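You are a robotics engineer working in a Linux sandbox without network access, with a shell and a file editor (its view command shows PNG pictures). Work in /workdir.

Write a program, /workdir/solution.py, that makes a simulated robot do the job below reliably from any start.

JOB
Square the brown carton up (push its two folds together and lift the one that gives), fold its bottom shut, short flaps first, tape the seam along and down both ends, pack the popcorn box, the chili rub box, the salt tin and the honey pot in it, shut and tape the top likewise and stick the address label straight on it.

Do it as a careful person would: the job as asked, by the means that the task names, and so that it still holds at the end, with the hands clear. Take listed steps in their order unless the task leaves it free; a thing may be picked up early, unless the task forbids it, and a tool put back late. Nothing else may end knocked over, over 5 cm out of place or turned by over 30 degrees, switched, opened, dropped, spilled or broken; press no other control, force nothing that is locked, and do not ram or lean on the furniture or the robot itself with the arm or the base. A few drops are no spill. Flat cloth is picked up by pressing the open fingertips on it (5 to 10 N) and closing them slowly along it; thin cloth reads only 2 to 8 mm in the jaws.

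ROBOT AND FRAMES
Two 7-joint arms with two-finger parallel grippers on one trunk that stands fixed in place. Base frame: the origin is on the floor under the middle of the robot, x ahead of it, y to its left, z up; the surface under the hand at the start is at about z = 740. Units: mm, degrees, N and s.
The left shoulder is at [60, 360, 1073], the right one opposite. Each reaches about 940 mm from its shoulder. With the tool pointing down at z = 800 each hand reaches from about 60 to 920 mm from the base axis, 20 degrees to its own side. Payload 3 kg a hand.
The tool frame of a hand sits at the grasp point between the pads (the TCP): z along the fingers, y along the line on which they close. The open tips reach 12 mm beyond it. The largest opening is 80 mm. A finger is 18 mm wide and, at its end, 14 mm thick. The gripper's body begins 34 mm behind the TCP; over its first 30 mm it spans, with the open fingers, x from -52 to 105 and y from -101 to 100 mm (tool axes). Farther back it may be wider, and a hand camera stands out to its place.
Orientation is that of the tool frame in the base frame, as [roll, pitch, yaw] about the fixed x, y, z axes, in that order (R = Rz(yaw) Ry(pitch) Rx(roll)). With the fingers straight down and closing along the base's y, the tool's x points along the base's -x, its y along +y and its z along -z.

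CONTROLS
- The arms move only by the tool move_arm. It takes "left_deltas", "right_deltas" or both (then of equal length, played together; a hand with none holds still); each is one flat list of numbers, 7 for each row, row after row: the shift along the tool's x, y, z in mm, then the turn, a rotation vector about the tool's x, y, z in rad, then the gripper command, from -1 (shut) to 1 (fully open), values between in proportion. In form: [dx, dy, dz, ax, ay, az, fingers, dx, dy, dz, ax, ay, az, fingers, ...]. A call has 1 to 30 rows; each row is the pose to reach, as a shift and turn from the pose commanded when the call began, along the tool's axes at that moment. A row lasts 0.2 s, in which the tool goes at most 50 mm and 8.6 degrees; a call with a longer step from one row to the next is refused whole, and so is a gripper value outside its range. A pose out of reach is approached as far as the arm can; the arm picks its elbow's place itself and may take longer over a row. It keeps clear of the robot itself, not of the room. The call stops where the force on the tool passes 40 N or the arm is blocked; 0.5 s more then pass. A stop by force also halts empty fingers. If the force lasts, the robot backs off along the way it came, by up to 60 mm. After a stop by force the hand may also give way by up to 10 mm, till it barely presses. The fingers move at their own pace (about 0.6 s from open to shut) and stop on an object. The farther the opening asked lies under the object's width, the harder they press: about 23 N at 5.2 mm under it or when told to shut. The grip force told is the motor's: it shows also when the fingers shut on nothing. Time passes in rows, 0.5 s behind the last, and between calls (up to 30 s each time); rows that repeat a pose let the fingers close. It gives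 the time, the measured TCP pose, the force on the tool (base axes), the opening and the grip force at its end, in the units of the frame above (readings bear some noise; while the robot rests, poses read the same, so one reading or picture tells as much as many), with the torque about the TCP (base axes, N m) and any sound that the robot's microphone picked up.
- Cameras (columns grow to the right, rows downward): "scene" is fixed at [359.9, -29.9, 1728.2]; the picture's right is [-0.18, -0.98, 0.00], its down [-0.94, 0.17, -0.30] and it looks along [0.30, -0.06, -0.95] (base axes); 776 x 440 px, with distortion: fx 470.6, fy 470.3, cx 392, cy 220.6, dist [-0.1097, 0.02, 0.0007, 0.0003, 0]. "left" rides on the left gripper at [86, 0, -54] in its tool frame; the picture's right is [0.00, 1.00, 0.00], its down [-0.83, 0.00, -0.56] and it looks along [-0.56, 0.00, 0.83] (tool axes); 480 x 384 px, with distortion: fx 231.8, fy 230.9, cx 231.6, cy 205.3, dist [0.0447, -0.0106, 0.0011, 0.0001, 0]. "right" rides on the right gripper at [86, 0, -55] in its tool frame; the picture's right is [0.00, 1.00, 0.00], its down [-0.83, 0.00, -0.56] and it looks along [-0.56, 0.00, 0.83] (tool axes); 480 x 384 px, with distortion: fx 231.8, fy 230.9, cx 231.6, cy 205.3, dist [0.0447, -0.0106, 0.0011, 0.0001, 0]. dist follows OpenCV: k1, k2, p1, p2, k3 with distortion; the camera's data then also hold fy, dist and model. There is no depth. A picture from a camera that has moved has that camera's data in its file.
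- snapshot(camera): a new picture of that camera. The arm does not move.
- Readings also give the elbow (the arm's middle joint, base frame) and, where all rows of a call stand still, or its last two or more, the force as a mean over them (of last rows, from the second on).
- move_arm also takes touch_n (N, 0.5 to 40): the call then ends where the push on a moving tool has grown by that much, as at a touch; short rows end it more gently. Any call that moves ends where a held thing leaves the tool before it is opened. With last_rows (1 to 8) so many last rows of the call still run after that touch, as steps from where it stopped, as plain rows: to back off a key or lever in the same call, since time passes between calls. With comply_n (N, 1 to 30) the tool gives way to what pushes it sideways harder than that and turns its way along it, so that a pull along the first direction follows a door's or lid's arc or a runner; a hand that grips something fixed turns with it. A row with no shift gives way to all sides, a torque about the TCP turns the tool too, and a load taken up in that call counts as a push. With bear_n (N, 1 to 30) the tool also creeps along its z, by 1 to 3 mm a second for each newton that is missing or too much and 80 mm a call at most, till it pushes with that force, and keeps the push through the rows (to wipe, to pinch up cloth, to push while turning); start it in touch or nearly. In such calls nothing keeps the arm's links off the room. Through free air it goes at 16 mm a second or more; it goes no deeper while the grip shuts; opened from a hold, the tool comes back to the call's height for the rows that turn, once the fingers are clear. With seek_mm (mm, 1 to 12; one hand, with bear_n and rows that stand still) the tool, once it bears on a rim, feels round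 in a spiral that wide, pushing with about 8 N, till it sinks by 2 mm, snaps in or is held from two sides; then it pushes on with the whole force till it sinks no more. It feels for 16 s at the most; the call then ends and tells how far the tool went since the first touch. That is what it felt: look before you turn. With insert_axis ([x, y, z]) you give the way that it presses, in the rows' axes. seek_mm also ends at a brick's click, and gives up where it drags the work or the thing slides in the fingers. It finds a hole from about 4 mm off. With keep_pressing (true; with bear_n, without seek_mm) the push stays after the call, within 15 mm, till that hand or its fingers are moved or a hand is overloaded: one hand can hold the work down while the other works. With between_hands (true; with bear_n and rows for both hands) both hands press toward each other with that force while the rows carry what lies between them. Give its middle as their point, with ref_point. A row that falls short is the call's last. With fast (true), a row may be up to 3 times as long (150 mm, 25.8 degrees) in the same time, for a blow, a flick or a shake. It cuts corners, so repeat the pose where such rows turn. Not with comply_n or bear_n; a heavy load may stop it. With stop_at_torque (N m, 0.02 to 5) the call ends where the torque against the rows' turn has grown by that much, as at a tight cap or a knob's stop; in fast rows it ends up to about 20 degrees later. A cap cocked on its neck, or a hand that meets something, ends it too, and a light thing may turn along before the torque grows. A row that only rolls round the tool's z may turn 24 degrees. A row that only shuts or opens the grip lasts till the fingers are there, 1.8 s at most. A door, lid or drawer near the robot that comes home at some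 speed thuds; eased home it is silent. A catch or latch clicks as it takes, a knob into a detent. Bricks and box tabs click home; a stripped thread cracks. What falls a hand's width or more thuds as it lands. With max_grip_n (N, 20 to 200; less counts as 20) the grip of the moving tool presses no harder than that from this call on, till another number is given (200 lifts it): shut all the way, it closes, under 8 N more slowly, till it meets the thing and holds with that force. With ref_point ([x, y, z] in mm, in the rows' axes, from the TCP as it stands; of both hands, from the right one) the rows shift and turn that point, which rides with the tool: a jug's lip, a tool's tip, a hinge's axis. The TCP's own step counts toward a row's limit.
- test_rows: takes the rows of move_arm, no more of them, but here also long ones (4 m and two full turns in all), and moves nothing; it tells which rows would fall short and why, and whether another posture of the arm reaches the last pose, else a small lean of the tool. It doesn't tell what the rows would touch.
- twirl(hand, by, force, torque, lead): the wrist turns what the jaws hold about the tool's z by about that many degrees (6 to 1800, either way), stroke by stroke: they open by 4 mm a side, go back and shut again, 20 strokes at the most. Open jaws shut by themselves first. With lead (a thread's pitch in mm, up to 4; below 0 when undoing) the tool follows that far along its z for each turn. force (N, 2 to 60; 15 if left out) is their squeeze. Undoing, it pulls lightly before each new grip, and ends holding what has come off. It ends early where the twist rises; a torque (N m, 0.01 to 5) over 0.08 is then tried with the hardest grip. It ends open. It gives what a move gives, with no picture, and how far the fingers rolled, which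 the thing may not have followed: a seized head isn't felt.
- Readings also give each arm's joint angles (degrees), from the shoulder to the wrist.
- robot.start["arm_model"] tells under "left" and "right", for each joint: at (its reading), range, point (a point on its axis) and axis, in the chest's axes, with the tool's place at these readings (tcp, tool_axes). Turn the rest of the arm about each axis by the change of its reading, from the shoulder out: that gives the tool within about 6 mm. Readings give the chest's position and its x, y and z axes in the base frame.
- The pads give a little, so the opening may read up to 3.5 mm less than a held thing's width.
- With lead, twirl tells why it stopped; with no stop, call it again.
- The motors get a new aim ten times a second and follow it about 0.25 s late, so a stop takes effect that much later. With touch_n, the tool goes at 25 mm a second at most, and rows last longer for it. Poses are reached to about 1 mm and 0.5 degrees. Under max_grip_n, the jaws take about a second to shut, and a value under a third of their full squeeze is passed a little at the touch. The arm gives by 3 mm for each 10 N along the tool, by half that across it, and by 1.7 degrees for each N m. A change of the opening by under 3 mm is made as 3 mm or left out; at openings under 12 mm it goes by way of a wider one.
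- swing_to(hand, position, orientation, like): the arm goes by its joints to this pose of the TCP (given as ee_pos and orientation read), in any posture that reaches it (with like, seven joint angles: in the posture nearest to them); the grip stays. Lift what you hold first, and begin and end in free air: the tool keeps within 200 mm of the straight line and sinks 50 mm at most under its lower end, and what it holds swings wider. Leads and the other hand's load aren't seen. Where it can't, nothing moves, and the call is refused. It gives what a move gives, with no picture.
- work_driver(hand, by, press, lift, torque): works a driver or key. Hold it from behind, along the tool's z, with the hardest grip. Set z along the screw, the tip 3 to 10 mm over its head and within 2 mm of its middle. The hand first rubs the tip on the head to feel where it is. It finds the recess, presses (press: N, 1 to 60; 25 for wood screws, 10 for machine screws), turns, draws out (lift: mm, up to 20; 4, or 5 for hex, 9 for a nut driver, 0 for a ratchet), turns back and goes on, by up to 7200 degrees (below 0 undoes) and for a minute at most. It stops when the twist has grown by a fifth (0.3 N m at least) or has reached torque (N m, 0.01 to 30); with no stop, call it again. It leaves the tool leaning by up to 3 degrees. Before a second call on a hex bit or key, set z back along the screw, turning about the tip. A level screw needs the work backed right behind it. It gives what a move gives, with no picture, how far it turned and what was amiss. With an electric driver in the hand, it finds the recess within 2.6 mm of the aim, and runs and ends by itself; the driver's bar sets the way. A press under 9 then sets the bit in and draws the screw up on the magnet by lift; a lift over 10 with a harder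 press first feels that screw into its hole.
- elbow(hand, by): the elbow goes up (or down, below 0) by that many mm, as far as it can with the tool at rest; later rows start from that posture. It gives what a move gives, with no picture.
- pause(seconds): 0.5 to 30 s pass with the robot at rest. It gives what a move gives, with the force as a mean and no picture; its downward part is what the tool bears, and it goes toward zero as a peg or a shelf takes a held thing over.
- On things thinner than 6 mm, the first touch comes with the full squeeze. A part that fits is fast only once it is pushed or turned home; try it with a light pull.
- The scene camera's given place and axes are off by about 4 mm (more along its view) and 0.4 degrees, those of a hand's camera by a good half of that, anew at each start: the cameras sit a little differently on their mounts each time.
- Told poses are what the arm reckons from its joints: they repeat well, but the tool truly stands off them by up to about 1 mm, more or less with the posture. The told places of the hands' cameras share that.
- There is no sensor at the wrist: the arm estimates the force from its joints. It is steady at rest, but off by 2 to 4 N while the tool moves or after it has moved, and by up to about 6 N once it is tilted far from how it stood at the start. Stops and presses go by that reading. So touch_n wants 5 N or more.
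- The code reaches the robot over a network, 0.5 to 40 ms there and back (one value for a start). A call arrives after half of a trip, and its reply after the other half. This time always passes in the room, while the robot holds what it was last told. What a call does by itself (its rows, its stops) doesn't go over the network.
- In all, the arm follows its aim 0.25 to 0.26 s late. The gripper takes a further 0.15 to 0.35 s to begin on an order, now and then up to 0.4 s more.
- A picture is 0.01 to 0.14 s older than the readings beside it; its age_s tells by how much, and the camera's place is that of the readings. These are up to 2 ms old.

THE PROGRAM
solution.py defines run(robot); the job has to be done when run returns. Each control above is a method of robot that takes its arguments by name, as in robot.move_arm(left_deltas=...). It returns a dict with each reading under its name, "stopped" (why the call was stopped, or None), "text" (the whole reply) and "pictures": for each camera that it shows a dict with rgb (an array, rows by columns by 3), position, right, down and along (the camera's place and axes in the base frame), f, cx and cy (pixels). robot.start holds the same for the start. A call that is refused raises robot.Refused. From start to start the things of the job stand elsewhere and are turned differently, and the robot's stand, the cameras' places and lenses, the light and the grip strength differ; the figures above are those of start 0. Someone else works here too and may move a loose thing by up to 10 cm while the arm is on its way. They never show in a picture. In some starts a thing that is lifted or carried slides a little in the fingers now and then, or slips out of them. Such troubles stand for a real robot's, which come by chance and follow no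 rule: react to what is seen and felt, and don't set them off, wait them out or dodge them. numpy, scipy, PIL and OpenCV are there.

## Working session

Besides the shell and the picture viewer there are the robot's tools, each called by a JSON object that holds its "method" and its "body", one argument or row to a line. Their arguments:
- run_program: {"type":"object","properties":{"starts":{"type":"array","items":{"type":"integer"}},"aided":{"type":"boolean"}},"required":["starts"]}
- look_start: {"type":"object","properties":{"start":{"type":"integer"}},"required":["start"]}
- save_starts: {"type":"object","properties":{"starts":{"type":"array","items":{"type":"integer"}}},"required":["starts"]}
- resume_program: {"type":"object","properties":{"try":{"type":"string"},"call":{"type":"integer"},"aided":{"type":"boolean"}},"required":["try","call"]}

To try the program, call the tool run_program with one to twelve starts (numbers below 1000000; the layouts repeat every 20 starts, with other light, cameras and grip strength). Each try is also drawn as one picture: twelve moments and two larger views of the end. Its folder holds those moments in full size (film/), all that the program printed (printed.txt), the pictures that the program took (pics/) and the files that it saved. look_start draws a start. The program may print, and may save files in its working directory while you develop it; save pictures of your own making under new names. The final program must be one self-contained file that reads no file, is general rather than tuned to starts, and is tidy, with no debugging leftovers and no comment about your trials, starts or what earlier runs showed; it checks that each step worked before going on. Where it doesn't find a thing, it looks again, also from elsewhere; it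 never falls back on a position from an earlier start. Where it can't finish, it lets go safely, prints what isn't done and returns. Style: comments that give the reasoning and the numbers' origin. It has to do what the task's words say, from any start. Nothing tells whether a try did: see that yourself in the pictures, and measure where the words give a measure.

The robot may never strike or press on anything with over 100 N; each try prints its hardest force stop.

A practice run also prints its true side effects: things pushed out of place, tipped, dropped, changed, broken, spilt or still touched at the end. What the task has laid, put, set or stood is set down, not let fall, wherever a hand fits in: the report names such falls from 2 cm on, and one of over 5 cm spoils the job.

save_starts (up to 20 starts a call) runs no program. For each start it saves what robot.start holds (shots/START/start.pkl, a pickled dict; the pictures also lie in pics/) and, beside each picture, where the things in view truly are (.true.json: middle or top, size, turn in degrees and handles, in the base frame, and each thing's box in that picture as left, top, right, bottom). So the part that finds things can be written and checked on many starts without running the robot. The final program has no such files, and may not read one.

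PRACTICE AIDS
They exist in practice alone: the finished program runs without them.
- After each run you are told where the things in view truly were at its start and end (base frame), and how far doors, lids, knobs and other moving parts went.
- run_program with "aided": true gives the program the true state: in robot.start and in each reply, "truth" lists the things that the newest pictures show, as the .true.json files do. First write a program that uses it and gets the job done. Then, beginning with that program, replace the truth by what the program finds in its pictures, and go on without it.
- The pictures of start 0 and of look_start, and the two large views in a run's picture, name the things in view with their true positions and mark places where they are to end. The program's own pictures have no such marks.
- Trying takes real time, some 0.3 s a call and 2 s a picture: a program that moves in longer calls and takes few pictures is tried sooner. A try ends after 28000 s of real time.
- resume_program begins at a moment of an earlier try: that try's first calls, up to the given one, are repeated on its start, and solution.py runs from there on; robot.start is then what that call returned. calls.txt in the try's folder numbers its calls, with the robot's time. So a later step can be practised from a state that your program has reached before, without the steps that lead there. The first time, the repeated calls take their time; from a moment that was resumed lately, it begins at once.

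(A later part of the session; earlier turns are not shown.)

```bash
cd /workdir && sed -n 1,430p src/c_job.py
```

```text
# ---------------------------------------------------------------------------- places
# The table's near edge is at x = 480 and the leaflet's stand at x = 870; the label's feeder and the
# goods stand left of y = -30. With its fingers down a hand reaches about 800 mm from its shoulder.
LEFT_SHOULDER = np.array([60.0, 360.0])
SQUARING = Sleeve(np.array([560.0, -203.0]), -60.0, 2.0)  # each hand reaches its fold, and the ring has room
# Standing, the carton is as near to the left arm as the table's edge and the feeder allow.
STAND_AT, PACK_AT, TAPE_AT = np.array([595.0, -215.0]), np.array([600.0, -240.0]), np.array([602.0, -215.0])
FOLD_HEADING = 55.0  # each arm reaches one short flap, and the left one reaches inside
TAPE_HEADING = 10.0  # the right arm reaches the far end with the gun
FLIP_AT = np.array([620.0, -340.0])  # hands that lie level beside the carton clear the feeder
CLEAR_OF_GOODS = np.array([600.0, -420.0])
GUN_REST = Thing(np.array([585.0, -712.0]), 0.0)  # right of all that the carton and the hands sweep
FREE_GROUND = np.array([670.0, -570.0])  # here the gun, 307 long, can be turned right round
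GUN_HIGH = {"right": (np.array([520.0, -560.0, 1100.0]), DOWN)}
GUN_LYING, GUN_CARRIED = TABLE + 29, TABLE + 45  # heights of the handle's middle; the roll is 58 thick
ROLLER = (-180.5, -32.5, 0)  # the axis of the gun's roller (radius 12) in the frame of the hand that holds it
RIGHT_ASIDE = {"right": (np.array([600.0, -560.0, 1050.0]), leaning(-Y, 0))}
REST = {"right": (RIGHT_ASIDE["right"], (-21, 6, 0, 114, 0, 60, -110)),
        "left": ((np.array([540.0, 50.0, 1100.0]), leaning(Y, 0)), (-20, 10, 0, 115, 0, 55, -105))}
# The hand with its camera is 202 by 161 and only just fits the carton, with its jaws along the seam.
# So the goods go in one row across the middle: the boxes side by side, the cans on top of them.
# grip_offset (toward the camera) and grip_depth place the TCP on the good. The leans are what the
# arm needs to reach; `across` is the TCP's place right of the seam, `floor` what the good rests on.
Packing = namedtuple("Packing", "grip_offset grip_depth pick_lean place_lean across floor")
PACKING = {"popcorn box": Packing(-4, 8, 12, 22, 38, TABLE + 7), "chili rub box": Packing(11, 7, 18, 21, 7, TABLE + 7),
           "salt tin": Packing(0, 12, 15, 20, 42, TABLE + 45), "honey pot": Packing(0, 12, 12, 12, -8, TABLE + 39)}


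class Seam:
    """Poses for taping. `along` runs from the far end (-110) to the near one (110), the way that the
    gun goes, and `up` from the top of the shut flaps."""

    def __init__(self, box):
        self.top, self.run, self.left = point(box.centre, box.rim + 2), -level(box.heading), level(box.heading + 90)
        self.roller, self.sag = np.array(ROLLER, float), 0

    def hold_both(self, along, up):
        """One finger of the open left hand on each flap, the wrist leaning away from the gun."""
        axes = frame(-Z * cs(20) - self.run * sn(20), self.run)
        return {"left": placed(OUTER_EDGE, self.top + self.run * along + Z * up, axes)}

    def hold_side(self, up, outward=0):
        """Both fingers on the left flap near its crease, beside the gun's way."""
        where = self.top + self.left * (60 + outward) + self.run * outward + Z * up
        return {"left": placed(OUTER_EDGE, where, leaning(self.left, 30))}

    def gun(self, along, up, tilt, aside=0):
        """The roller's axis there, the handle leaning by `tilt` from upright the way it goes."""
        axes = frame(self.left, Z * cs(tilt) + self.run * sn(tilt))
        where, axes = placed(self.roller, self.top + self.run * along - self.left * aside + Z * up, axes)
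        return {"right": (where, axes @ turned(Y, -self.sag))}


def seek(look):
    """Calls look(offset) for one viewpoint after the other till it finds the thing."""
    for offset in ((0, 0), (-40, -70), (50, 60), (80, -100), (-50, 110)):
        found = look(np.array(offset, float))
        if found:
            return found
    return None


# ---------------------------------------------------------------------------- the job
class Job:
    def __init__(self, robot):
        self.arms = Arms(robot)
        self.sight = Sight(robot, self.arms)
        # Where to look first: the carton lies ahead of the robot and the gun on its right.
        self.sleeve = Sleeve(np.array([660.0, -90.0]), -97.0, 2.0)
        self.gun = Thing(np.array([620.0, -570.0]), 0.0)
        self.box = self.gun_home = self.views = None
        self.gun_held = self.gun_lost = self.taped = self.label_carried = False
        self.good_held = self.good_lost_at = None
        self.missed_grips = 0

    # ------------------------------------------------------------------ looking
    def watch(self, target):
        """Views from both hands, one on each side of the target, which between them see all four
        walls. It also turns both elbows outward, so that the arms keep clear of each other."""
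        to_shoulder = point(LEFT_SHOULDER, target[2]) - target - 135 * Y
        target = target + unit(to_shoulder) * max(0, np.linalg.norm(to_shoulder) - 775)
        with suppress(OutOfReach):
            self.arms.go({hand: (target + 135 * side + 290 * Z, leaning(side, 12)) for hand, side in sides(Y)},
                         jaws={"left": 80, "right": 80})
        for hand, wanted in (("left", 42), ("right", -40)):
            joints = self.arms.joints(hand)
            if abs(joints[0] - wanted) > 15:  # joints 1 and 3, turned against each other, move only the elbow
                like = joints + (wanted - joints[0]) * np.array([1, 0, -1, 0, 0, 0, 0])
                self.arms.swing(hand, self.arms.aim[hand], like)
        self.views = [self.sight.view(hand) for hand in HANDS]
        return self.views

    def see_sleeve(self, **change):
        expected = self.sleeve._replace(**change)
        middle = Z * (TABLE + 75 * sn(expected.ring)) + level(expected.yaw) * (110 + 75 * cs(expected.ring))
        sleeve = seek(lambda by: self.sight.sleeve(self.watch(point(expected.fold + by, 0) + middle),
                                                   expected._replace(fold=expected.fold + by)))
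        check(sleeve, "the carton is not to be seen")
        self.sleeve = sleeve
        return sleeve

    def see_box(self, **change):
        expected = self.box._replace(**change)
        box = seek(lambda by: self.sight.box(self.watch(point(expected.centre + by, expected.rim + 10)),
                                             expected._replace(centre=expected.centre + by)))
        check(box, "the carton is not to be seen")
        self.box = box
        return box

    def see_thing(self, hand, viewpoint, find, expected):
        def look(by):
            with suppress(OutOfReach):
                self.arms.go({hand: (viewpoint[0] + point(by, 0), viewpoint[1])}, jaws={hand: 80})
            self.views = [self.sight.view(hand)]
            return find(self.views, expected._replace(xy=expected.xy + by))

        return seek(look)

    # ------------------------------------------------------------------ the tape gun
    @staticmethod
    def at_gun(place, z):
        return {"right": (point(place.xy, z), leaning(-level(place.yaw), 0))}

    def see_gun(self):
        """A gun that has fallen off its side, next to the carton or the wrong way round is righted first."""
        gun = None if self.gun_lost else self.see_thing("right", (point(self.gun.xy, 1000), DOWN), self.sight.gun,
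                                                        self.gun)
        for _ in range(5):
            if gun:
                self.gun, self.gun_lost = gun, False
                return gun
            origin, (yaw, pitch, roll) = self.see_fallen_gun()
            yaw = (yaw + 45) % 360 - 45
            if abs(roll) < 15 and cs(yaw) > 0.2 and not (self.box and self.box.gap(origin[:2]) < 130):
                gun = Thing(origin[:2], (yaw + 180) % 360 - 180)
            else:
                self.right_gun(origin, yaw, pitch, roll)
        raise Trouble("the tape gun does not come to lie on its side")

    def see_fallen_gun(self):
        """From four sides: first round where it is thought to be, then round where it seems to be."""
        def look(by):
            found = (self.gun.xy + by,)
            for least in (0.5, 0.75):
                target, views = np.minimum(found[0][:2], (760, -300)), []  # the hand reaches no farther
                for side in map(level, (150, 190, 230, 270)):
                    with suppress(OutOfReach):
                        self.arms.go({"right": (point(target, 1080) + 100 * side, leaning(side, 0))}, jaws={"right": 80})
                    views.append(self.sight.view("right"))
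                found = self.sight.fallen_gun(views, target, least)
                if not found:
                    break
            return found

        self.arms.go({"left": REST["left"][0]})
        fallen = seek(look)
        check(fallen, "the tape gun is not to be seen")
        return fallen

    def right_gun(self, origin, yaw, pitch, roll):
        """Takes it by whichever side of its handle is uppermost, skims it to free ground and tips it over."""
        arms, rolled = self.arms, round(roll / 90) * 90
        side = 1 if yaw > 135 else -1  # the camera toward the gun's head or its tail, as the wrist allows
        # The hand stands as nearly upright as its camera and the roll allow, behind the gun's frame.
        hold = turned(Y, np.clip(-pitch, -20, 10)) @ np.diag((side, -side, -1))
        back = (24, 50, 80)[self.missed_grips % 3]
        where, outline = origin - back * euler((yaw, pitch, roll))[:, 0], fallen_gun_shape().points + back * X
        # From the rim it topples once it leans by 25 degrees. Upside down it is first stood on its
        # rim; the wrist rolls that far only with the camera toward the tail, else it is just turned round.
        tipping = (0, 45) if rolled == -90 else (25, 85) if rolled and side < 0 else (0, 0)
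        start, end = np.array([(yaw, pitch, roll - rolled), (145 + 180 * side, *tipping)])

        def hand(where, angles, off=0):
            return {"right": placed((0, 0, off), where, euler(angles) @ hold)}

        def skimming(k, up):
            angles = start + (end - start) * k
            return hand(point(FREE_GROUND, TABLE + up - min(outline @ euler(angles + (0, 0, rolled))[2])), angles)

        self.missed_grips += 1
        arms.go(hand(where + (-40, -60, 130), start, 50), hand(where, start, 50), jaws={"right": 60}, step=30)
        arms.go(hand(where, start), step=5, touch_n=8)
        check(np.linalg.norm(arms.aim["right"][0] - where) < 8, "the fingers have met something at the gun")
        check(17 < arms.grip("right", 0) < 36, "the tape gun's handle is not in the jaws")
        self.gun, self.gun_lost, self.missed_grips = Thing(FREE_GROUND, 0.0), True, 0
        arms.go(hand(where + 20 * Z, start), hand(point(FREE_GROUND, where[2] + 20), start), step=15)
        arms.go(*[skimming(k, 18) for k in np.linspace(0, 1, 9)], step=15)
        arms.go(skimming(1, -5), step=3, touch_n=8)
        arms.grip("right", 60)
        arms.go(hand(arms.aim["right"][0], end, 70), step=10)
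        arms.go(hand(point(arms.aim["right"][0], 1000), end), {"right": (point(FREE_GROUND, 1000), DOWN)})

    def take_gun(self):
        """Looks once more from close by, and takes it by its handle, which is 22 thick."""
        arms = self.arms
        arms.go(self.at_gun(self.gun, 1000), self.at_gun(self.gun, 870), jaws={"right": 60})
        gun = self.sight.gun([self.sight.view("right")], self.gun)
        check(gun and np.linalg.norm(gun.xy - self.gun.xy) < 25, "the tape gun is no longer under the hand")
        arms.go(self.at_gun(gun, 820), step=15)
        check(not arms.go(self.at_gun(gun, GUN_LYING), step=5, touch_n=8), "the fingers have met something at the gun")
        check(17 < arms.grip("right", 0) < 26, "the tape gun's handle is not in the jaws")
        self.gun, self.gun_held = gun, True

    def raising_gun(self, place):
        """The way from where the gun lies to where it stands on its head, over free ground. The head
        skims the table, so that it cannot sag in a weak grip."""
        tcp, axes = self.at_gun(place, GUN_LYING + 7)["right"]
        start, end = tcp + axes @ ROLLER, np.array([560.0, -420.0, GUN_LYING + 7])
        return [{"right": placed(ROLLER, start + (end - start) * k, reaching(100 + (80 + place.yaw) * (1 - k), 90 * k))}
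                for k in np.linspace(0, 1, 9)]

    def lay_gun(self, place):
        arms = self.arms
        arms.go(self.at_gun(place, GUN_LYING), step=5)
        arms.grip("right", 60)
        self.gun, self.gun_held = place, False
        arms.shift(right=140 * Z)

    def move_gun(self, place):
        """Sees to it that the gun lies there. Where it is first seen is its home."""
        for _ in range(3):
            gun = self.see_gun()
            self.gun_home = self.gun_home or gun
            if np.linalg.norm(gun.xy - place.xy) < 15 and abs(gun.yaw - place.yaw) < 8:
                return
            self.take_gun()
            self.arms.go(self.at_gun(gun, GUN_CARRIED), self.at_gun(place, GUN_CARRIED), step=25)
            self.lay_gun(place)
        raise Trouble("the tape gun does not stay where it is laid")

    # ------------------------------------------------------------------ squaring up
    def drag_sleeve(self):
        """Slides the flat carton, 370 long and 7 to 12 high, under the tips of both hands. They
        hold card much better than the table does, so 7 N on each is enough."""
        arms, sleeve = self.arms, self.sleeve
        middle = point(sleeve.fold, TABLE) + 180 * level(sleeve.yaw)
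        goal = point(SQUARING.fold, TABLE) + 180 * level(SQUARING.yaw)

        def both(k, up):
            u = level(sleeve.yaw + (SQUARING.yaw - sleeve.yaw) * k)
            centre, near = middle + (goal - middle) * k + Z * up, np.cross(u, Z)
            return {"left": placed(INNER_EDGE, centre - 110 * u + 35 * near + 9.5 * Z, reaching(-45, 12)),
                    "right": placed(OUTER_EDGE, centre + 150 * u + 12.5 * Z, leaning(level(-110), 5))}

        arms.go(both(0, 60), jaws={"left": 0, "right": 0})
        up = arms.feel(lambda up: both(0, up), (10, -1, -2.5, -4, -5.5, -7),
                       lambda: (arms.force("left") + arms.force("right"))[2] / 2, 7)
        check(up is not None, "the flat carton is not under the fingers")
        arms.go(*[both(k / 6, up) for k in range(1, 7)], step=12, turn=3)
        arms.go(both(1, 120))

    def pop_sleeve(self):
        """Pushes the folds together with the upright sides of the fingers. At 25 N the right fold
        sticks to them and can be lifted on its arc, while the squeeze is eased."""
        arms, sleeve = self.arms, self.sleeve
        u, fold = level(sleeve.yaw), point(sleeve.fold, TABLE)

        def both(ring, squeeze, up=0, up_left=0):
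            far = fold + u * (221 + 150 * cs(ring) - squeeze) + Z * (2 + 150 * (sn(ring) - sn(2)) + up)
            return {"left": placed(INNER_EDGE, fold + u * (squeeze - 1) + Z * (1.5 + up_left), leaning(-u, 0)),
                    "right": placed(OUTER_EDGE, far, leaning(-u, 0))}

        arms.go(both(2, -15, 120, 120), jaws={"left": 50, "right": 50})
        arms.go(both(2, -15, 16, 16), step=20)
        arms.go(both(2, -15), step=4)
        squeeze = arms.feel(lambda s: both(2, s), (-6, *range(4, 28, 2)),
                            lambda: (arms.force("right") - arms.force("left")) @ u / 2, 25)
        check(squeeze is not None, "the folds give no resistance")
        arms.go(*[both(ring, squeeze * k, -3) for ring, k in
                  ((5, 1), (10, 0.93), (20, 0.6), (30, 0.33), (40, 0.2), (47, 0.13))], rows=3)
        arms.go(both(30, 0), both(15, -4), both(10, -20), both(10, -20, 100, 100), rows=2)

    def overbend_sleeve(self):
        """The left fingers stop the left fold while the right fold, cradled between the open right
        fingers, is led on to 130 degrees (the ring ends at 135). From there it springs back to about 80."""
        arms, sleeve = self.arms, self.sleeve
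        u, fold = level(sleeve.yaw), point(sleeve.fold, TABLE)

        def stop(ring, inward, up=0):
            inward += min(0, 70 * cs(ring) / sn(ring) - 26.5)  # the hand's body gives way to the rising wall
            return {"left": placed(INNER_EDGE, fold + u * (inward - 1) + Z * (6.2 + up), leaning(-u, 15))}

        def cradle(ring, outward, up=0):
            axes = frame(-u * sn(12) - Z * cs(12), np.cross(u, Z))
            drop = 80 * sn(12)  # the outer finger hangs so far below the one that lies on the upper wall
            along = 221 + 150 * cs(ring) + outward + np.clip(-drop * cs(ring) / sn(ring), 0, 10)
            return {"right": placed((0, -40, 12), fold + u * along + Z * (7 + 150 * sn(ring) - drop + up), axes)}

        first = max(12, sleeve.ring - 3)
        arms.go({**stop(first, -12, 100), **cradle(first, 15, 100)}, jaws={"left": 50, "right": 80})
        arms.go({**stop(first, -12, 1), **cradle(first, 15)}, step=15)
        arms.go({**stop(first, 2), **cradle(first, -2, 1)}, step=3)
        arms.go(*[{**stop(ring, 2), **cradle(ring, -2, 1)} for ring in np.linspace(first, 92, 22)])
        # Past upright, the right hand presses the carton on the table, and the left one makes room.
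        arms.go(cradle(92, -2, -8), step=2)
        arms.go(stop(92, -10, 15), step=8)
        arms.go(stop(92, -20, 80), stop(92, -60, 140), stop(92, -200, 250))
        arms.go(*[cradle(ring, -2, -8) for ring in np.linspace(92, 130, 14)])
        arms.wait(4)
        arms.go(*[cradle(ring, 0, up) for ring, up in ((125, -6), (115, -6), (105, -4), (95, 0), (85, 6), (75, 15))],
                rows=2)
        arms.go(cradle(75, 30, 100))

    def stand_sleeve(self):
        """The bottom faces the robot. Takes its right short flap, tips the carton up over the edges
        of its top flaps and tows it round. Squeezing it instead would shear the loose ring."""
        arms, sleeve = self.arms, self.sleeve
        u, away = level(sleeve.yaw), level(sleeve.yaw + 90)
        wall = u * cs(sleeve.ring) + Z * sn(sleeve.ring)
        centre = point(sleeve.fold, TABLE + 2) + 110 * u + 75 * wall
        pinch = centre + 110 * u - 109 * away  # 17 in from the flap's edge
        axes = frame(away * sn(65) - wall * cs(65), -away - wall)  # so the hand clears the table before and after
        arms.go({"left": (np.array([520.0, 100.0, 1120.0]), leaning(Y, 0)),
                 "right": (pinch - 70 * axes[:, 2] + 200 * Z, axes)}, jaws={"right": 40})
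        arms.go({"right": (pinch - 70 * axes[:, 2] + 40 * Z, axes)}, {"right": (pinch - 45 * axes[:, 2], axes)})
        arms.go({"right": (pinch, axes)}, step=12)
        check(1 < arms.grip("right", 0) < 7, "the flap is not in the jaws")

        def tipping(tilt, xy):
            turn = turned(-u, tilt)
            height = (75 * sn(sleeve.ring) + 3) * cs(tilt) + 129 * sn(tilt) + 1  # the lowest edge skims the table
            return {"right": (point(xy, TABLE + height) + turn @ (pinch - centre), turn @ axes)}

        upright = np.array([620.0, -280.0])
        arms.go(*[tipping(90 * k, centre[:2] + (upright - centre[:2]) * k) for k in np.linspace(0, 1, 16)[1:]])
        start, upright_axes = arms.aim["right"]
        yaw = FOLD_HEADING - 180 - sleeve.yaw

        def towed(k):  # standing free, the ring settles at about 78 degrees
            at = point(upright + (STAND_AT - upright) * k, start[2]) + 111.5 * level(sleeve.yaw + yaw * k)
            return {"right": (at, turned(Z, (yaw + 78 - sleeve.ring) * k) @ upright_axes)}

        arms.go(*[towed(k) for k in np.linspace(0, 1, 13)[1:]])
        self.box = Box(STAND_AT, FOLD_HEADING, -12.0, (0, 0), (0, 0), True)
        arms.grip("right", 40)
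        arms.shift(right=-60 * arms.aim["right"][1][:, 2] + 40 * Z)

    # ------------------------------------------------------------------ flaps
    def fold_short_flaps(self):
        """One finger of each hand leads its flap down into the carton, to 150 degrees. Held there
        for 12 s the flaps stay level, and between the long walls they keep the carton square."""
        arms, box = self.arms, self.box
        centre, across = point(box.centre, box.rim - 4), level(box.heading + 90)

        def both(inward, up, lean):
            station = {}
            for hand, end in sides(level(box.heading)):
                axes = frame(-end * sn(lean) - Z * cs(lean), across)
                finger = (0, -40 * np.sign(axes[:, 1] @ end), 12)
                station[hand] = placed(finger, centre + end * (109 - inward) + Z * up, axes)
            return station

        arms.go(both(-30, 130, 20), jaws={"left": 80, "right": 80})
        arms.go(both(-30, 40, 20), step=20)
        arms.go(*[both(*at) for at in ((5, 38, 20), (25, 28, 20), (32, 12, 18), (32, 0, 15), (26, -26, 8),
                                       (17, -36, 6))], rows=3)
        arms.wait(12)
        arms.go(both(26, -26, 8), both(32, 0, 15), both(32, 45, 20), both(10, 130, 20), rows=2)

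    def push_long_flaps(self, angle, lean, outward=0, up=0):
        """The fingers' sides on the flaps' free edges, at this angle or, if more, at a flap's own."""
        box, station = self.box, {}
        for (hand, side), flap in zip(sides(level(box.heading + 90)), box.long_flaps):
            at = max(angle, min(flap, 0))
            edge = point(box.centre, box.rim) + side * (78.5 - 76 * sn(at) + outward) + Z * (76 * cs(at) + up)
            station[hand] = placed((-9, 0, -6), edge, leaning(side, lean))
        return station

    def press_long_flaps(self, inward, up):
        """The fingertips so far from the creases. Leaning by 40 degrees, the hands clear each other."""
        box = self.box
        return {hand: placed(INNER_EDGE, point(box.centre, box.rim + up) + side * (77 - inward), leaning(side, 40))
                for hand, side in sides(level(box.heading + 90))}

    def raise_long_flaps(self):
        """Brings flaps that hang out to 35 degrees past upright, from where they spring upright."""
        arms, push, press = self.arms, self.push_long_flaps, self.press_long_flaps
        arms.go(push(-90, 20, 18, 80), jaws={"left": 80, "right": 80})
        arms.go(push(-90, 20, 18), step=15)
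        arms.go(push(-70, 20), push(-55, 22), push(-40, 26), push(-20, 32), press(10, 55), press(32, 45), rows=3)
        arms.wait(3)
        arms.go(press(-30, 60), press(-50, 130), rows=2)

    def fold_long_flaps(self):
        """The short flaps keep these from being overbent. Held shut for 8 s they stay over half
        shut, which lets one hand press both of them down from above."""
        arms, push, press = self.arms, self.push_long_flaps, self.press_long_flaps
        arms.go(push(-90, 32, 20, 70), jaws={"left": 80, "right": 80})
        arms.go(push(-90, 32, 20), step=15)
        arms.go(*[press(*at) for at in ((10, 55), (28, 47), (42, 35), (50, 24), (52, 17), (52, 9))], rows=3)
        arms.wait(8)
        arms.go(press(30, 40), press(-30, 60), press(-40, 130), rows=2)

    def splay_long_flaps(self):
        """Holds the long flaps out at their end stop of 120 degrees, so that they stay at about 70
        and leave room for the wrist that packs."""
        arms, box = self.arms, self.box
        centre = point(box.centre, box.rim)

        def both(angle, up=0):
            station = {}
            for hand, side in sides(level(box.heading + 90)):
                axes = leaning(side, 20)
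                inner = -side * cs(angle) + Z * sn(angle)
                on_flap = centre + 77 * side + 55 * (side * sn(angle) + Z * cs(angle))
                station[hand] = placed(TIP, on_flap + inner * (1.5 + 9 * abs(inner @ axes[:, 0])) + Z * up, axes)
            return station

        arms.go(both(0, 90), jaws={"left": 80, "right": 80})
        arms.go(both(-22, 50), both(-22), rows=4)
        arms.go(*[both(angle) for angle in (*range(0, 124, 15), 124)], rows=2)
        arms.wait(8)
        arms.go(both(110), both(90), both(60, 10), both(60, 110), rows=2)

    # ------------------------------------------------------------------ moving the carton
    def flip_box(self):
        """Squeezes the carton between the fingertips with 13 N and rolls it over with both wrists.
        The tips hold only within 15 degrees of square on the wall, hence leans of 75 to 105."""
        arms, box = self.arms, self.box

        def both(xy, heading, up, half, lean, roll=0):
            # The tips press 25 below the walls' middle (869), so that the hands clear the table afterwards.
            across = level(heading + 90)
            turn, edge = turned(across, roll), np.sign(90.001 - lean)
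            return {hand: placed((-9 * edge, 0, 12), point(xy, 869 + up) + side * half + turn @ Z * (9 * edge - 25),
                                 turn @ leaning(side, lean)) for hand, side in sides(across)}

        # First it is slid to the right, to make room for the left hand beside the feeder.
```

```bash
cd /workdir && sed -n 431,840p src/c_job.py
```

```text
        across = level(box.heading + 90)
        here = (box.centre + across[:2] * min(0, (FLIP_AT - box.centre) @ across[:2] + 20), box.heading)
        arms.go(both(box.centre, box.heading, 130, 110, 40), jaws={"left": 80, "right": 80})
        arms.go(both(box.centre, box.heading, 35, 95, 40), both(box.centre, box.heading, 35, 80, 40), step=30)
        arms.go(both(*here, 35, 80, 40), step=15)
        arms.go(both(*here, 25, 92, 45), both(*here, 0, 92, 75))
        half = arms.feel(lambda half: both(*here, 0, half, 75), (85, 77, 75, 73, 71, 69, 67),
                         lambda: (arms.force("left") - arms.force("right")) @ across / 2, 13)
        check(half is not None, "the carton is not between the hands")
        # Lifted by 90, its corners and flaps clear the table as it rolls.
        arms.go(*[both(here[0] + (FLIP_AT - here[0]) * k, box.heading * (1 - k), 90 * min(1, 2 * k), half,
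                       75 + 15 * max(0, 2 * k - 1)) for k in np.linspace(0, 1, 11)[1:]])
        arms.go(*[both(FLIP_AT, 0, 90, half, 90, roll) for roll in np.linspace(0, 180, 27)[1:]])
        self.box, self.taped = Box(FLIP_AT, 0.0, 0.0, (0, 0), (0, 0), False), False
        # With no flaps under it, it now stands 76 lower.
        arms.go(*[both(FLIP_AT, 0, 90 - 70 * k, half, 90 + 15 * k, 180) for k in np.linspace(0, 1, 6)[1:]])
        arms.go(both(FLIP_AT, 0, -66, half, 105, 180), step=18)
        arms.go(both(FLIP_AT, 0, -76, half, 105, 180), step=3)
        arms.go(both(FLIP_AT, 0, -76, 100, 105, 180), step=4)
        arms.go(both(FLIP_AT, 0, 10, 135, 105, 180))
        arms.go({hand: (point(FLIP_AT, 1040) + 230 * side, leaning(-X, 0)) for hand, side in sides(Y)})

    def pull_box(self, goal, heading):
        """Slides the carton by an upright flap: the right one or, if that hangs out, the near one."""
        arms, box = self.arms, self.box
        side, distance = (-90, 77) if box.long_flaps[1] > -25 else (180, 112)

        def hand(k, up=0):
            outward = box.heading + (heading - box.heading) * k + side
            centre = point(box.centre + (goal - box.centre) * k, box.rim + 60 + up)
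            return {"right": (centre + distance * level(outward), leaning(level(outward - 90), 0))}

        arms.go({"left": (arms.aim["left"][0] + 120 * Y, arms.aim["left"][1]), **hand(0, 90)}, jaws={"right": 80})
        arms.go(hand(0), step=20)
        check(1 < arms.grip("right", 0) < 7, "the flap is not in the jaws")
        arms.go(*[hand(k / 12) for k in range(1, 13)])
        self.box = box._replace(centre=goal, heading=heading)
        arms.grip("right", 60)
        arms.go(hand(1, 90))

    # ------------------------------------------------------------------ taping
    # The roller touches an end wall at along = 122 either way, and the top at up = 12. Each leg of
    # tape goes 50 down its end, nearly half the wall, as the leaflet shows.
    def stick_tape(self, seam):
        """The tape sticks from about 4.5 N on. Across the gun's handle that is all that a weak grip
        bears before the jaws are pried open; they resist a quick push more. So the far leg is laid
        in three short strokes, each begun with such a push. Tape that sticks is heard to unwind."""
        arms, gun = self.arms, seam.gun
        arms.go(*self.raising_gun(self.gun))
        seam.sag = self.sight.gun_sag()
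        arms.go(gun(-146, -47, 6, 125), gun(-143, -47, -4), step=35)
        arms.sounds.clear()
        for up in (-47, -35, -23):
            arms.go(gun(-133, up, -10), step=8)
            arms.go(gun(-105, up, -10))
            arms.go(gun(-105, up + 12, -10), step=4)
        check("rip" in arms.sounds, "the tape does not stick to the carton's end")
        # A roller that is pressed into a corner jams, so it goes round with a few mm to spare.
        arms.go(gun(-119, -8, -10), gun(-123, 5, -10), gun(-121, 14, -10), gun(-113, 20, -5), rows=3)

    def run_tape(self, seam):
        """Rolls along the top with 7 N or more. Once the tape holds the flaps, at the middle, the
        left hand gets out of the gun's way and goes on holding the carton from the side."""
        arms, gun = self.arms, seam.gun
        press = arms.feel(lambda up: gun(-104, up, 0), (22, 18, 15, 12, 9, 7, 5, 3), lambda: arms.force("right")[2], 7)
        check(press is not None, "the roller does not meet the carton's top")
        seam.roller[0] -= max(0, press - 9)  # an early touch tells how far the gun has slid out of the jaws
        press = min(press, 9)
        arms.go(gun(8, press, 0), step=6)
        self.box = self.box._replace(long_flaps=(90, 90))
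        arms.go(seam.hold_both(85, 20), step=6)
        arms.go(seam.hold_both(150, 100), seam.hold_side(80, 60), seam.hold_side(25))
        held = arms.feel(seam.hold_side, (15, -6, -9, -11, -13, -15, -17), lambda: arms.force("left")[2], 16)
        check(held is not None, "the left hand does not meet the carton's top")
        arms.go(*[gun(along, press + up, tilt) for along, up, tilt in (
            (40, 0, 5), (60, 0, 10), (80, 2, 10), (100, 3, 10), (112, 4, 15), (122, 4, 15))],
            gun(132, 6, 30), gun(134, -5, 55), gun(131, -10, 88), rows=3)

    def cut_tape(self, seam):
        """Rolls down the near end, with the handle level so that the push goes straight through it.
        Then the gun is tipped back till its blade, which meets the wall at a tilt of about 40, is
        heard to cut. If it has not, the tape parts as the gun is drawn off."""
        arms, gun = self.arms, seam.gun
        wall = arms.feel(lambda along: gun(along, -10, 88), (128, *range(123, 108, -1)),
                         lambda: arms.force("right") @ seam.run, 8)
        check(wall is not None, "the roller does not meet the carton's near end")
        arms.go(gun(wall, -47, 88), step=4)
        arms.sounds.clear()
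        arms.go(*[gun(wall + 3 * k, -47, 88 - 38 * k) for k in np.linspace(0, 1, 9)[1:]])
        for along, tilt in ((2, 42), (0, 38), (-2, 34), (-4, 30), (-6, 26)):
            arms.go(gun(wall + along, -47, tilt), step=4, turn=3)
            if "snap" in arms.sounds:
                break
        arms.go(gun(145, -47, tilt), gun(180, -40, 30), step=5)
        arms.go(gun(180, -30, 15, 140), step=20)
        check("snap" in arms.sounds, "the tape is not cut")

    def see_tape(self):
        """Whether tape runs along the seam and, as seen from beyond each end, 35 or more down it."""
        arms, seam = self.arms, Seam(self.see_box())
        along = seam.top + np.outer(np.arange(-100, 101, 10), seam.run)
        on_top = any(view.shows_tape(along, seam.left) for view in self.views)
        above, ends = dict(arms.aim), dict(sides(seam.run))
        arms.go({hand: (seam.top + 200 * ends[hand] + 70 * side + 80 * Z, leaning(side, 12))
                 for hand, side in sides(seam.left)})
        legs = [self.sight.view(hand).shows_tape(seam.top + 110 * end - np.outer(range(15, 36, 5), Z), seam.left)
                for hand, end in ends.items()]
        arms.go(above)
        return on_top and all(legs)

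    def tape_seam(self, gun_to):
        """The left hand holds flaps and carton down with 20 N against the roller's push and the tape's pull."""
        arms, seam = self.arms, Seam(self.box)
        arms.go(seam.hold_both(85, 130))
        arms.go(seam.hold_both(85, 56), step=20)
        held = arms.feel(partial(seam.hold_both, 85), (50, *range(-9, -22, -2)), lambda: arms.force("left")[2], 20)
        check(held is not None, "the flaps are not under the left hand")
        self.take_gun()
        self.stick_tape(seam)
        self.run_tape(seam)
        self.cut_tape(seam)
        self.taped = True
        arms.go(seam.hold_side(120))
        arms.go(*reversed(self.raising_gun(gun_to)))
        self.lay_gun(gun_to)

    # ------------------------------------------------------------------ packing
    def see_good(self, name):
        """The search takes in the board, all within 100 of it, and the way to the carton."""
        self.arms.go(RIGHT_ASIDE)
        return self.see_thing("left", (np.array([705.0, 5.0, 990.0]), reaching(0, 15)),
                              lambda views, expected: self.sight.good(views, name, expected, 200),
                              Thing(np.array([755.0, 60.0]), 0.0))

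    def take_good(self, name, far):
        """Looks again from close by and once more before the jaws shut, as it may be moved meanwhile."""
        arms, how = self.arms, PACKING[name]

        def at(lying, up):
            away = lying.xy - LEFT_SHOULDER
            arm = np.degrees(np.arctan2(away[1], away[0]))
            # The wrist turns from -55 to 125. A can is taken along the arm's line, or after a miss askew.
            yaw = arm + (0, 40, -15)[self.missed_grips % 3] if lying.good.form == "can" else (lying.yaw + 55) % 180 - 55
            # Each degree of lean along the arm's line reaches 4.2 mm farther, even if it is sideways to the hand.
            lean = max(0, np.linalg.norm(away) - 785) / 4.2
            axes = (reaching(yaw, max(how.pick_lean, lean / cs(yaw - arm))) if yaw - arm < 55
                    else frame(level(arm) * sn(lean) - Z * cs(lean), level(yaw)))
            offset = min(how.grip_offset, lying.good.depth / 2 - 12)
            height = lying.floor + lying.good.height - how.grip_depth + up
            return {"left": (point(lying.xy, height) + offset * level(yaw), axes)}

        arms.go(at(far, 170), at(far, 75))
        lying = self.sight.good(self.views + [self.sight.view("left")], name, far, 24)
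        check(lying, f"the {name} is no longer under the hand")
        arms.go(at(lying, 36), step=12)
        arms.go(at(lying, 0), step=5, touch_n=8)
        down = arms.pose("left")[0][2] < at(lying, 7)["left"][0][2]
        self.missed_grips += not down
        check(down, f"the fingers have met something at the {name}")
        check(self.sight.still_there([self.sight.view("left")], lying), f"the {name} is not between the fingers")
        check(abs(arms.grip("left", 0) - lying.good.width + 1) < 4, f"the {name} is not in the jaws")
        self.good_held, self.missed_grips = at(lying, 0), 0
        arms.shift(left=(990 - arms.aim["left"][0][2]) * Z)
        return lying.good

    def stow_good(self, name, good):
        """Over the short flaps, which stand 920 high, and down till it is felt to rest. If it meets
        something on the way, it is tried again a little to the left."""
        arms, box, how = self.arms, self.box, PACKING[name]

        def in_box(underside, nudge=0):
            across = level(box.heading - 90) * (how.across + nudge)
            return {"left": (point(box.centre, underside + good.height - how.grip_depth) + across,
                             reaching(box.heading - 90, how.place_lean))}

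        arms.go(in_box(955))
        for nudge in (0, -4):
            arms.go(in_box(box.rim + 22, nudge), step=15)
            if not arms.go(in_box(how.floor + 18, nudge), step=5, touch_n=8):
                check(arms.go(in_box(TABLE, nudge), step=2, touch_n=6), f"the {name} finds no rest in the carton")
                break
        check(arms.pose("left")[0][2] + how.grip_depth < box.rim + 2, f"the {name} stands out of the carton")
        arms.grip("left", min(80, good.width + 16))
        self.good_held = None
        arms.go(in_box(955, nudge), step=20)

    def return_good(self):
        arms, (where, axes) = self.arms, self.good_held["left"]
        arms.shift(left=max(0, 990 - arms.aim["left"][0][2]) * Z)
        arms.go({"left": (point(where, 990), axes)}, {"left": (where + 20 * Z, axes)}, step=30)
        arms.go({"left": (where - 4 * Z, axes)}, step=2, touch_n=6)

    # ------------------------------------------------------------------ the label
    def carry_label(self):
        """The label, 114 by 76, juts out of its feeder toward the robot. It is taken by that end,
        peeled off upward and laid, free end first, on the left flap from the seam to the edge."""
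        arms, box = self.arms, self.box
        arms.go(RIGHT_ASIDE)
        label = self.see_thing("left", (np.array([540.0, 110.0, 1010.0]), leaning(Y, 0)),
                               lambda views, expected: self.sight.label(views, expected, FEEDER),
                               Thing(np.array([530.0, 50.0]), 0.0))
        check(label, "the label is not to be seen")
        slant = turned(Y, -max(0, -8 - label.yaw))  # the wrist comes no farther round than to -8 degrees

        def hand(origin, heading, along, up, tilt):
            """The fingers point along the heading, `tilt` below level, one over the other."""
            ahead = level(heading)
            axes = frame(ahead * cs(tilt) - Z * sn(tilt), level(heading + 90))
            return {"left": placed(TIP, origin + ahead * along + Z * up, axes @ slant.T)}

        end = point(label.xy, FEEDER) - 57 * level(label.yaw)
        arms.grip("left", 32)
        arms.swing("left", hand(end, label.yaw, -20, 140, 28)["left"], [50, 23, 0, 142, -125, 50, 75])
        arms.go(hand(end, label.yaw, -30, 50, 28))
        arms.go(hand(end, label.yaw, -22, 18, 28), step=15)
        arms.go(hand(end, label.yaw, 13, 7, 28), step=6)
        arms.grip("left", 0)
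        arms.go(*[hand(end, label.yaw, *at, 28) for at in ((15, 15), (20, 35), (26, 60), (28, 90), (28, 150))], rows=4)
        # Its free end now hangs about 71 ahead of the tips and 70 below them, and sticks where it lands.
        spot = point(box.centre, box.rim + 2) + 36 * level(box.heading + 90)
        arms.go(hand(spot, box.heading, -14, 130, 28))
        arms.go(*[hand(spot, box.heading, *at) for at in ((-14, 78, 28), (-14, 68, 28), (-26, 54, 32), (-34, 40, 38),
                                                          (-39, 30, 42), (-39, 22, 45))], step=4)
        # The lower finger is drawn out from under the glue along its own length.
        arms.grip("left", 16)
        self.label_carried = True
        arms.go(*[hand(spot, box.heading, along, up, 45) for along, up in ((-48, 25), (-58, 32), (-70, 42))], step=3)
        arms.go(hand(spot, box.heading, -90, 70, 45), hand(spot, box.heading, -90, 180, 45))
        arms.swing("left", *REST["left"])

    def see_label(self):
        box = self.see_box()
        return self.sight.label(self.views, Thing(box.centre, box.heading), box.rim + 2)

    def press_label(self, label):
        """Dabs it down at six places, with two fingers and 7 N."""
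        arms, top, across = self.arms, point(label.xy, self.box.rim + 2), level(label.yaw + 90)

        def dab(aside, up):
            return {"left": placed(TIP, top + across * aside + Z * up, leaning(across, 0))}

        arms.go({**dab(0, 60), **RIGHT_ASIDE}, jaws={"left": 60})
        arms.go(dab(0, 12), step=20)
        up = arms.feel(partial(dab, 0), (10, -3, -5, -7, -9), lambda: arms.force("left")[2], 7)
        check(up is not None, "the label is not under the fingers")
        for aside in (22, -22):
            arms.go(dab(0, 10), dab(aside, 10), dab(aside, up), dab(aside, up), dab(aside, 10), step=6)
        arms.go(dab(0, 120))

    # ------------------------------------------------------------------ the steps, each with its check
    # A step goes by the carton's state as last seen, so that it can be repeated after a failure.
    def place_sleeve(self):
        for _ in range(4):
            sleeve = self.see_sleeve()
            if np.linalg.norm(sleeve.fold - SQUARING.fold) < 12 and abs(sleeve.yaw - SQUARING.yaw) < 3.5:
                return
            self.drag_sleeve()
            self.sleeve = SQUARING
        raise Trouble("the flat carton does not follow the fingers")

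    def square_up(self):
        if self.sleeve.ring < 8:
            self.place_sleeve()
            self.pop_sleeve()
            check(self.see_sleeve(ring=16).ring >= 8, "the carton has not opened")
        if self.sleeve.ring < 62:
            self.overbend_sleeve()
            check(self.see_sleeve(ring=80).ring >= 62, "the carton has sprung back")

    def stand_up(self):
        if not self.box:
            self.stand_sleeve()
        self.see_box()

    def bring(self, goal, heading):
        for _ in range(3):
            if self.box.is_at(goal, heading):
                return
            self.pull_box(goal, heading)
            self.see_box()
        check(self.box.is_at(goal, heading), "the carton does not follow the hand")

    def shut_short_flaps(self):
        self.fold_short_flaps()
        check(min(self.see_box(skew=0, short_flaps=(90, 90)).short_flaps) > 83, "the short flaps stand up again")

    def shut_long_flaps(self):
        if min(self.box.long_flaps) < -30:
            self.raise_long_flaps()
            check(min(self.see_box(long_flaps=(0, 0)).long_flaps) > -30, "the long flaps hang out again")
        if max(self.box.long_flaps) < 25:
            self.bring(TAPE_AT, TAPE_HEADING)
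        self.fold_long_flaps()
        check(min(self.see_box(long_flaps=(48, 48)).long_flaps) > 35, "the long flaps stand up again")

    def tape(self):
        if not self.taped:
            self.move_gun(GUN_REST)
            self.tape_seam(GUN_REST if self.box.bottom_up else self.gun_home)
        self.taped = self.see_tape()
        check(self.taped, "the tape does not run along the seam and down both ends")

    def turn_over(self):
        if self.box.bottom_up:
            self.flip_box()
        self.see_box()

    def open_wide(self):
        self.bring(PACK_AT, FOLD_HEADING)
        self.splay_long_flaps()
        check(max(self.see_box(long_flaps=(-70, -70)).long_flaps) < -55, "the long flaps stand up again")

    def pack(self, name):
        lying, lost_at = self.see_good(name), self.good_lost_at
        if lost_at is None or self.box.gap(lying.xy if lying else lost_at) > 10:  # else it has slipped into the carton
            if lying and self.box.gap(lying.xy, overhang=75) < 125:  # the hand's body needs that much room
                self.bring(CLEAR_OF_GOODS, FOLD_HEADING)
                lying = self.see_good(name)
            check(lying, f"the {name} is not to be seen")
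            good = self.take_good(name, lying)
            if not self.box.is_at(PACK_AT, FOLD_HEADING):
                self.pull_box(PACK_AT, FOLD_HEADING)
                self.arms.go(RIGHT_ASIDE)
            self.stow_good(name, good)
        self.good_lost_at = None

    def label(self):
        if not self.label_carried:
            self.carry_label()
        label = self.see_label()
        self.label_carried = bool(label)
        check(label, "the label is not on the carton")
        self.press_label(label)
        label = self.see_label()
        check(label and abs(label.yaw - self.box.heading) < 8, "the label does not lie straight")

    # ------------------------------------------------------------------ all of it
    def let_go(self):
        """Sets down what is held, frees both hands and brings them to rest high over the table.
        What has slipped out is to be looked for under the hand."""
        arms = self.arms
        arms.settle()
        slipped = {hand: f"({hand} hand): the held thing left" in arms.now["text"] for hand in HANDS}
        with suppress(Trouble):
            if self.gun_held and not slipped["right"]:
                arms.shift(right=max(0, 1100 - arms.aim["right"][0][2]) * Z)
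                arms.go(GUN_HIGH)
                arms.go(self.at_gun(GUN_REST, 1000), self.at_gun(GUN_REST, GUN_CARRIED), step=25)
                self.lay_gun(GUN_REST)
            if self.good_held and not slipped["left"]:
                self.return_good()
                self.good_held = None
        if self.gun_held:
            self.gun, self.gun_lost = Thing(arms.aim["right"][0][:2], 0.0), True
        if self.good_held:
            self.good_lost_at = arms.aim["left"][0][:2]
        self.gun_held, self.good_held = False, None
        with suppress(Trouble):
            arms.go(dict(arms.aim), rows=4, jaws={hand: min(80, arms.width(hand) + 20) for hand in HANDS})
        for hand in HANDS:
            with suppress(Trouble):  # a leaning hand first backs off along its fingers
                fingers = arms.aim[hand][1][:, 2]
                arms.shift(**{hand: 30 * Z if fingers[2] < -0.9 else 10 * Z - 40 * fingers})
        for hand in HANDS:
            with suppress(Trouble):
                arms.shift(**{hand: max(0, 1080 - arms.aim[hand][0][2]) * Z})
        for hand, (pose, like) in REST.items():
            with suppress(Trouble):
                arms.swing(hand, pose, like)

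    def steps(self):
        def shut(end):
            return [(f"fold the {end}'s short flaps", self.shut_short_flaps),
                    (f"fold the {end}'s long flaps", self.shut_long_flaps), (f"tape the {end}", self.tape)]

        return [("lay the tape gun aside", partial(self.move_gun, GUN_REST)),
                ("square the carton up", self.square_up), ("stand it bottom up", self.stand_up), *shut("bottom"),
                ("turn the carton over", self.turn_over), ("open its top wide", self.open_wide),
                *[(f"pack the {name}", partial(self.pack, name)) for name in PACKING],
                ("look at the packed carton", self.see_box), *shut("top"),
                ("put the tape gun back", lambda: self.move_gun(self.gun_home)), ("stick the label on", self.label)]

    def insist(self, name, step):
        """Gives a step five tries, with a fresh look at the carton before each new one."""
        for failures in range(5):
            try:
                if failures:
                    self.see_box() if self.box else self.see_sleeve()
                step()
                return True
            except Trouble as trouble:
                print(f"Trouble as I {name}: {trouble}")
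                self.let_go()
        return False

    def run(self):
        steps = self.steps()
        for number, (name, step) in enumerate(steps):
            if not self.insist(name, step):
                print("Not done:", "; ".join(name for name, _ in steps[number:]))
                return
        print("The carton is packed, taped and labelled.")


def run(robot):
    Job(robot).run()
```

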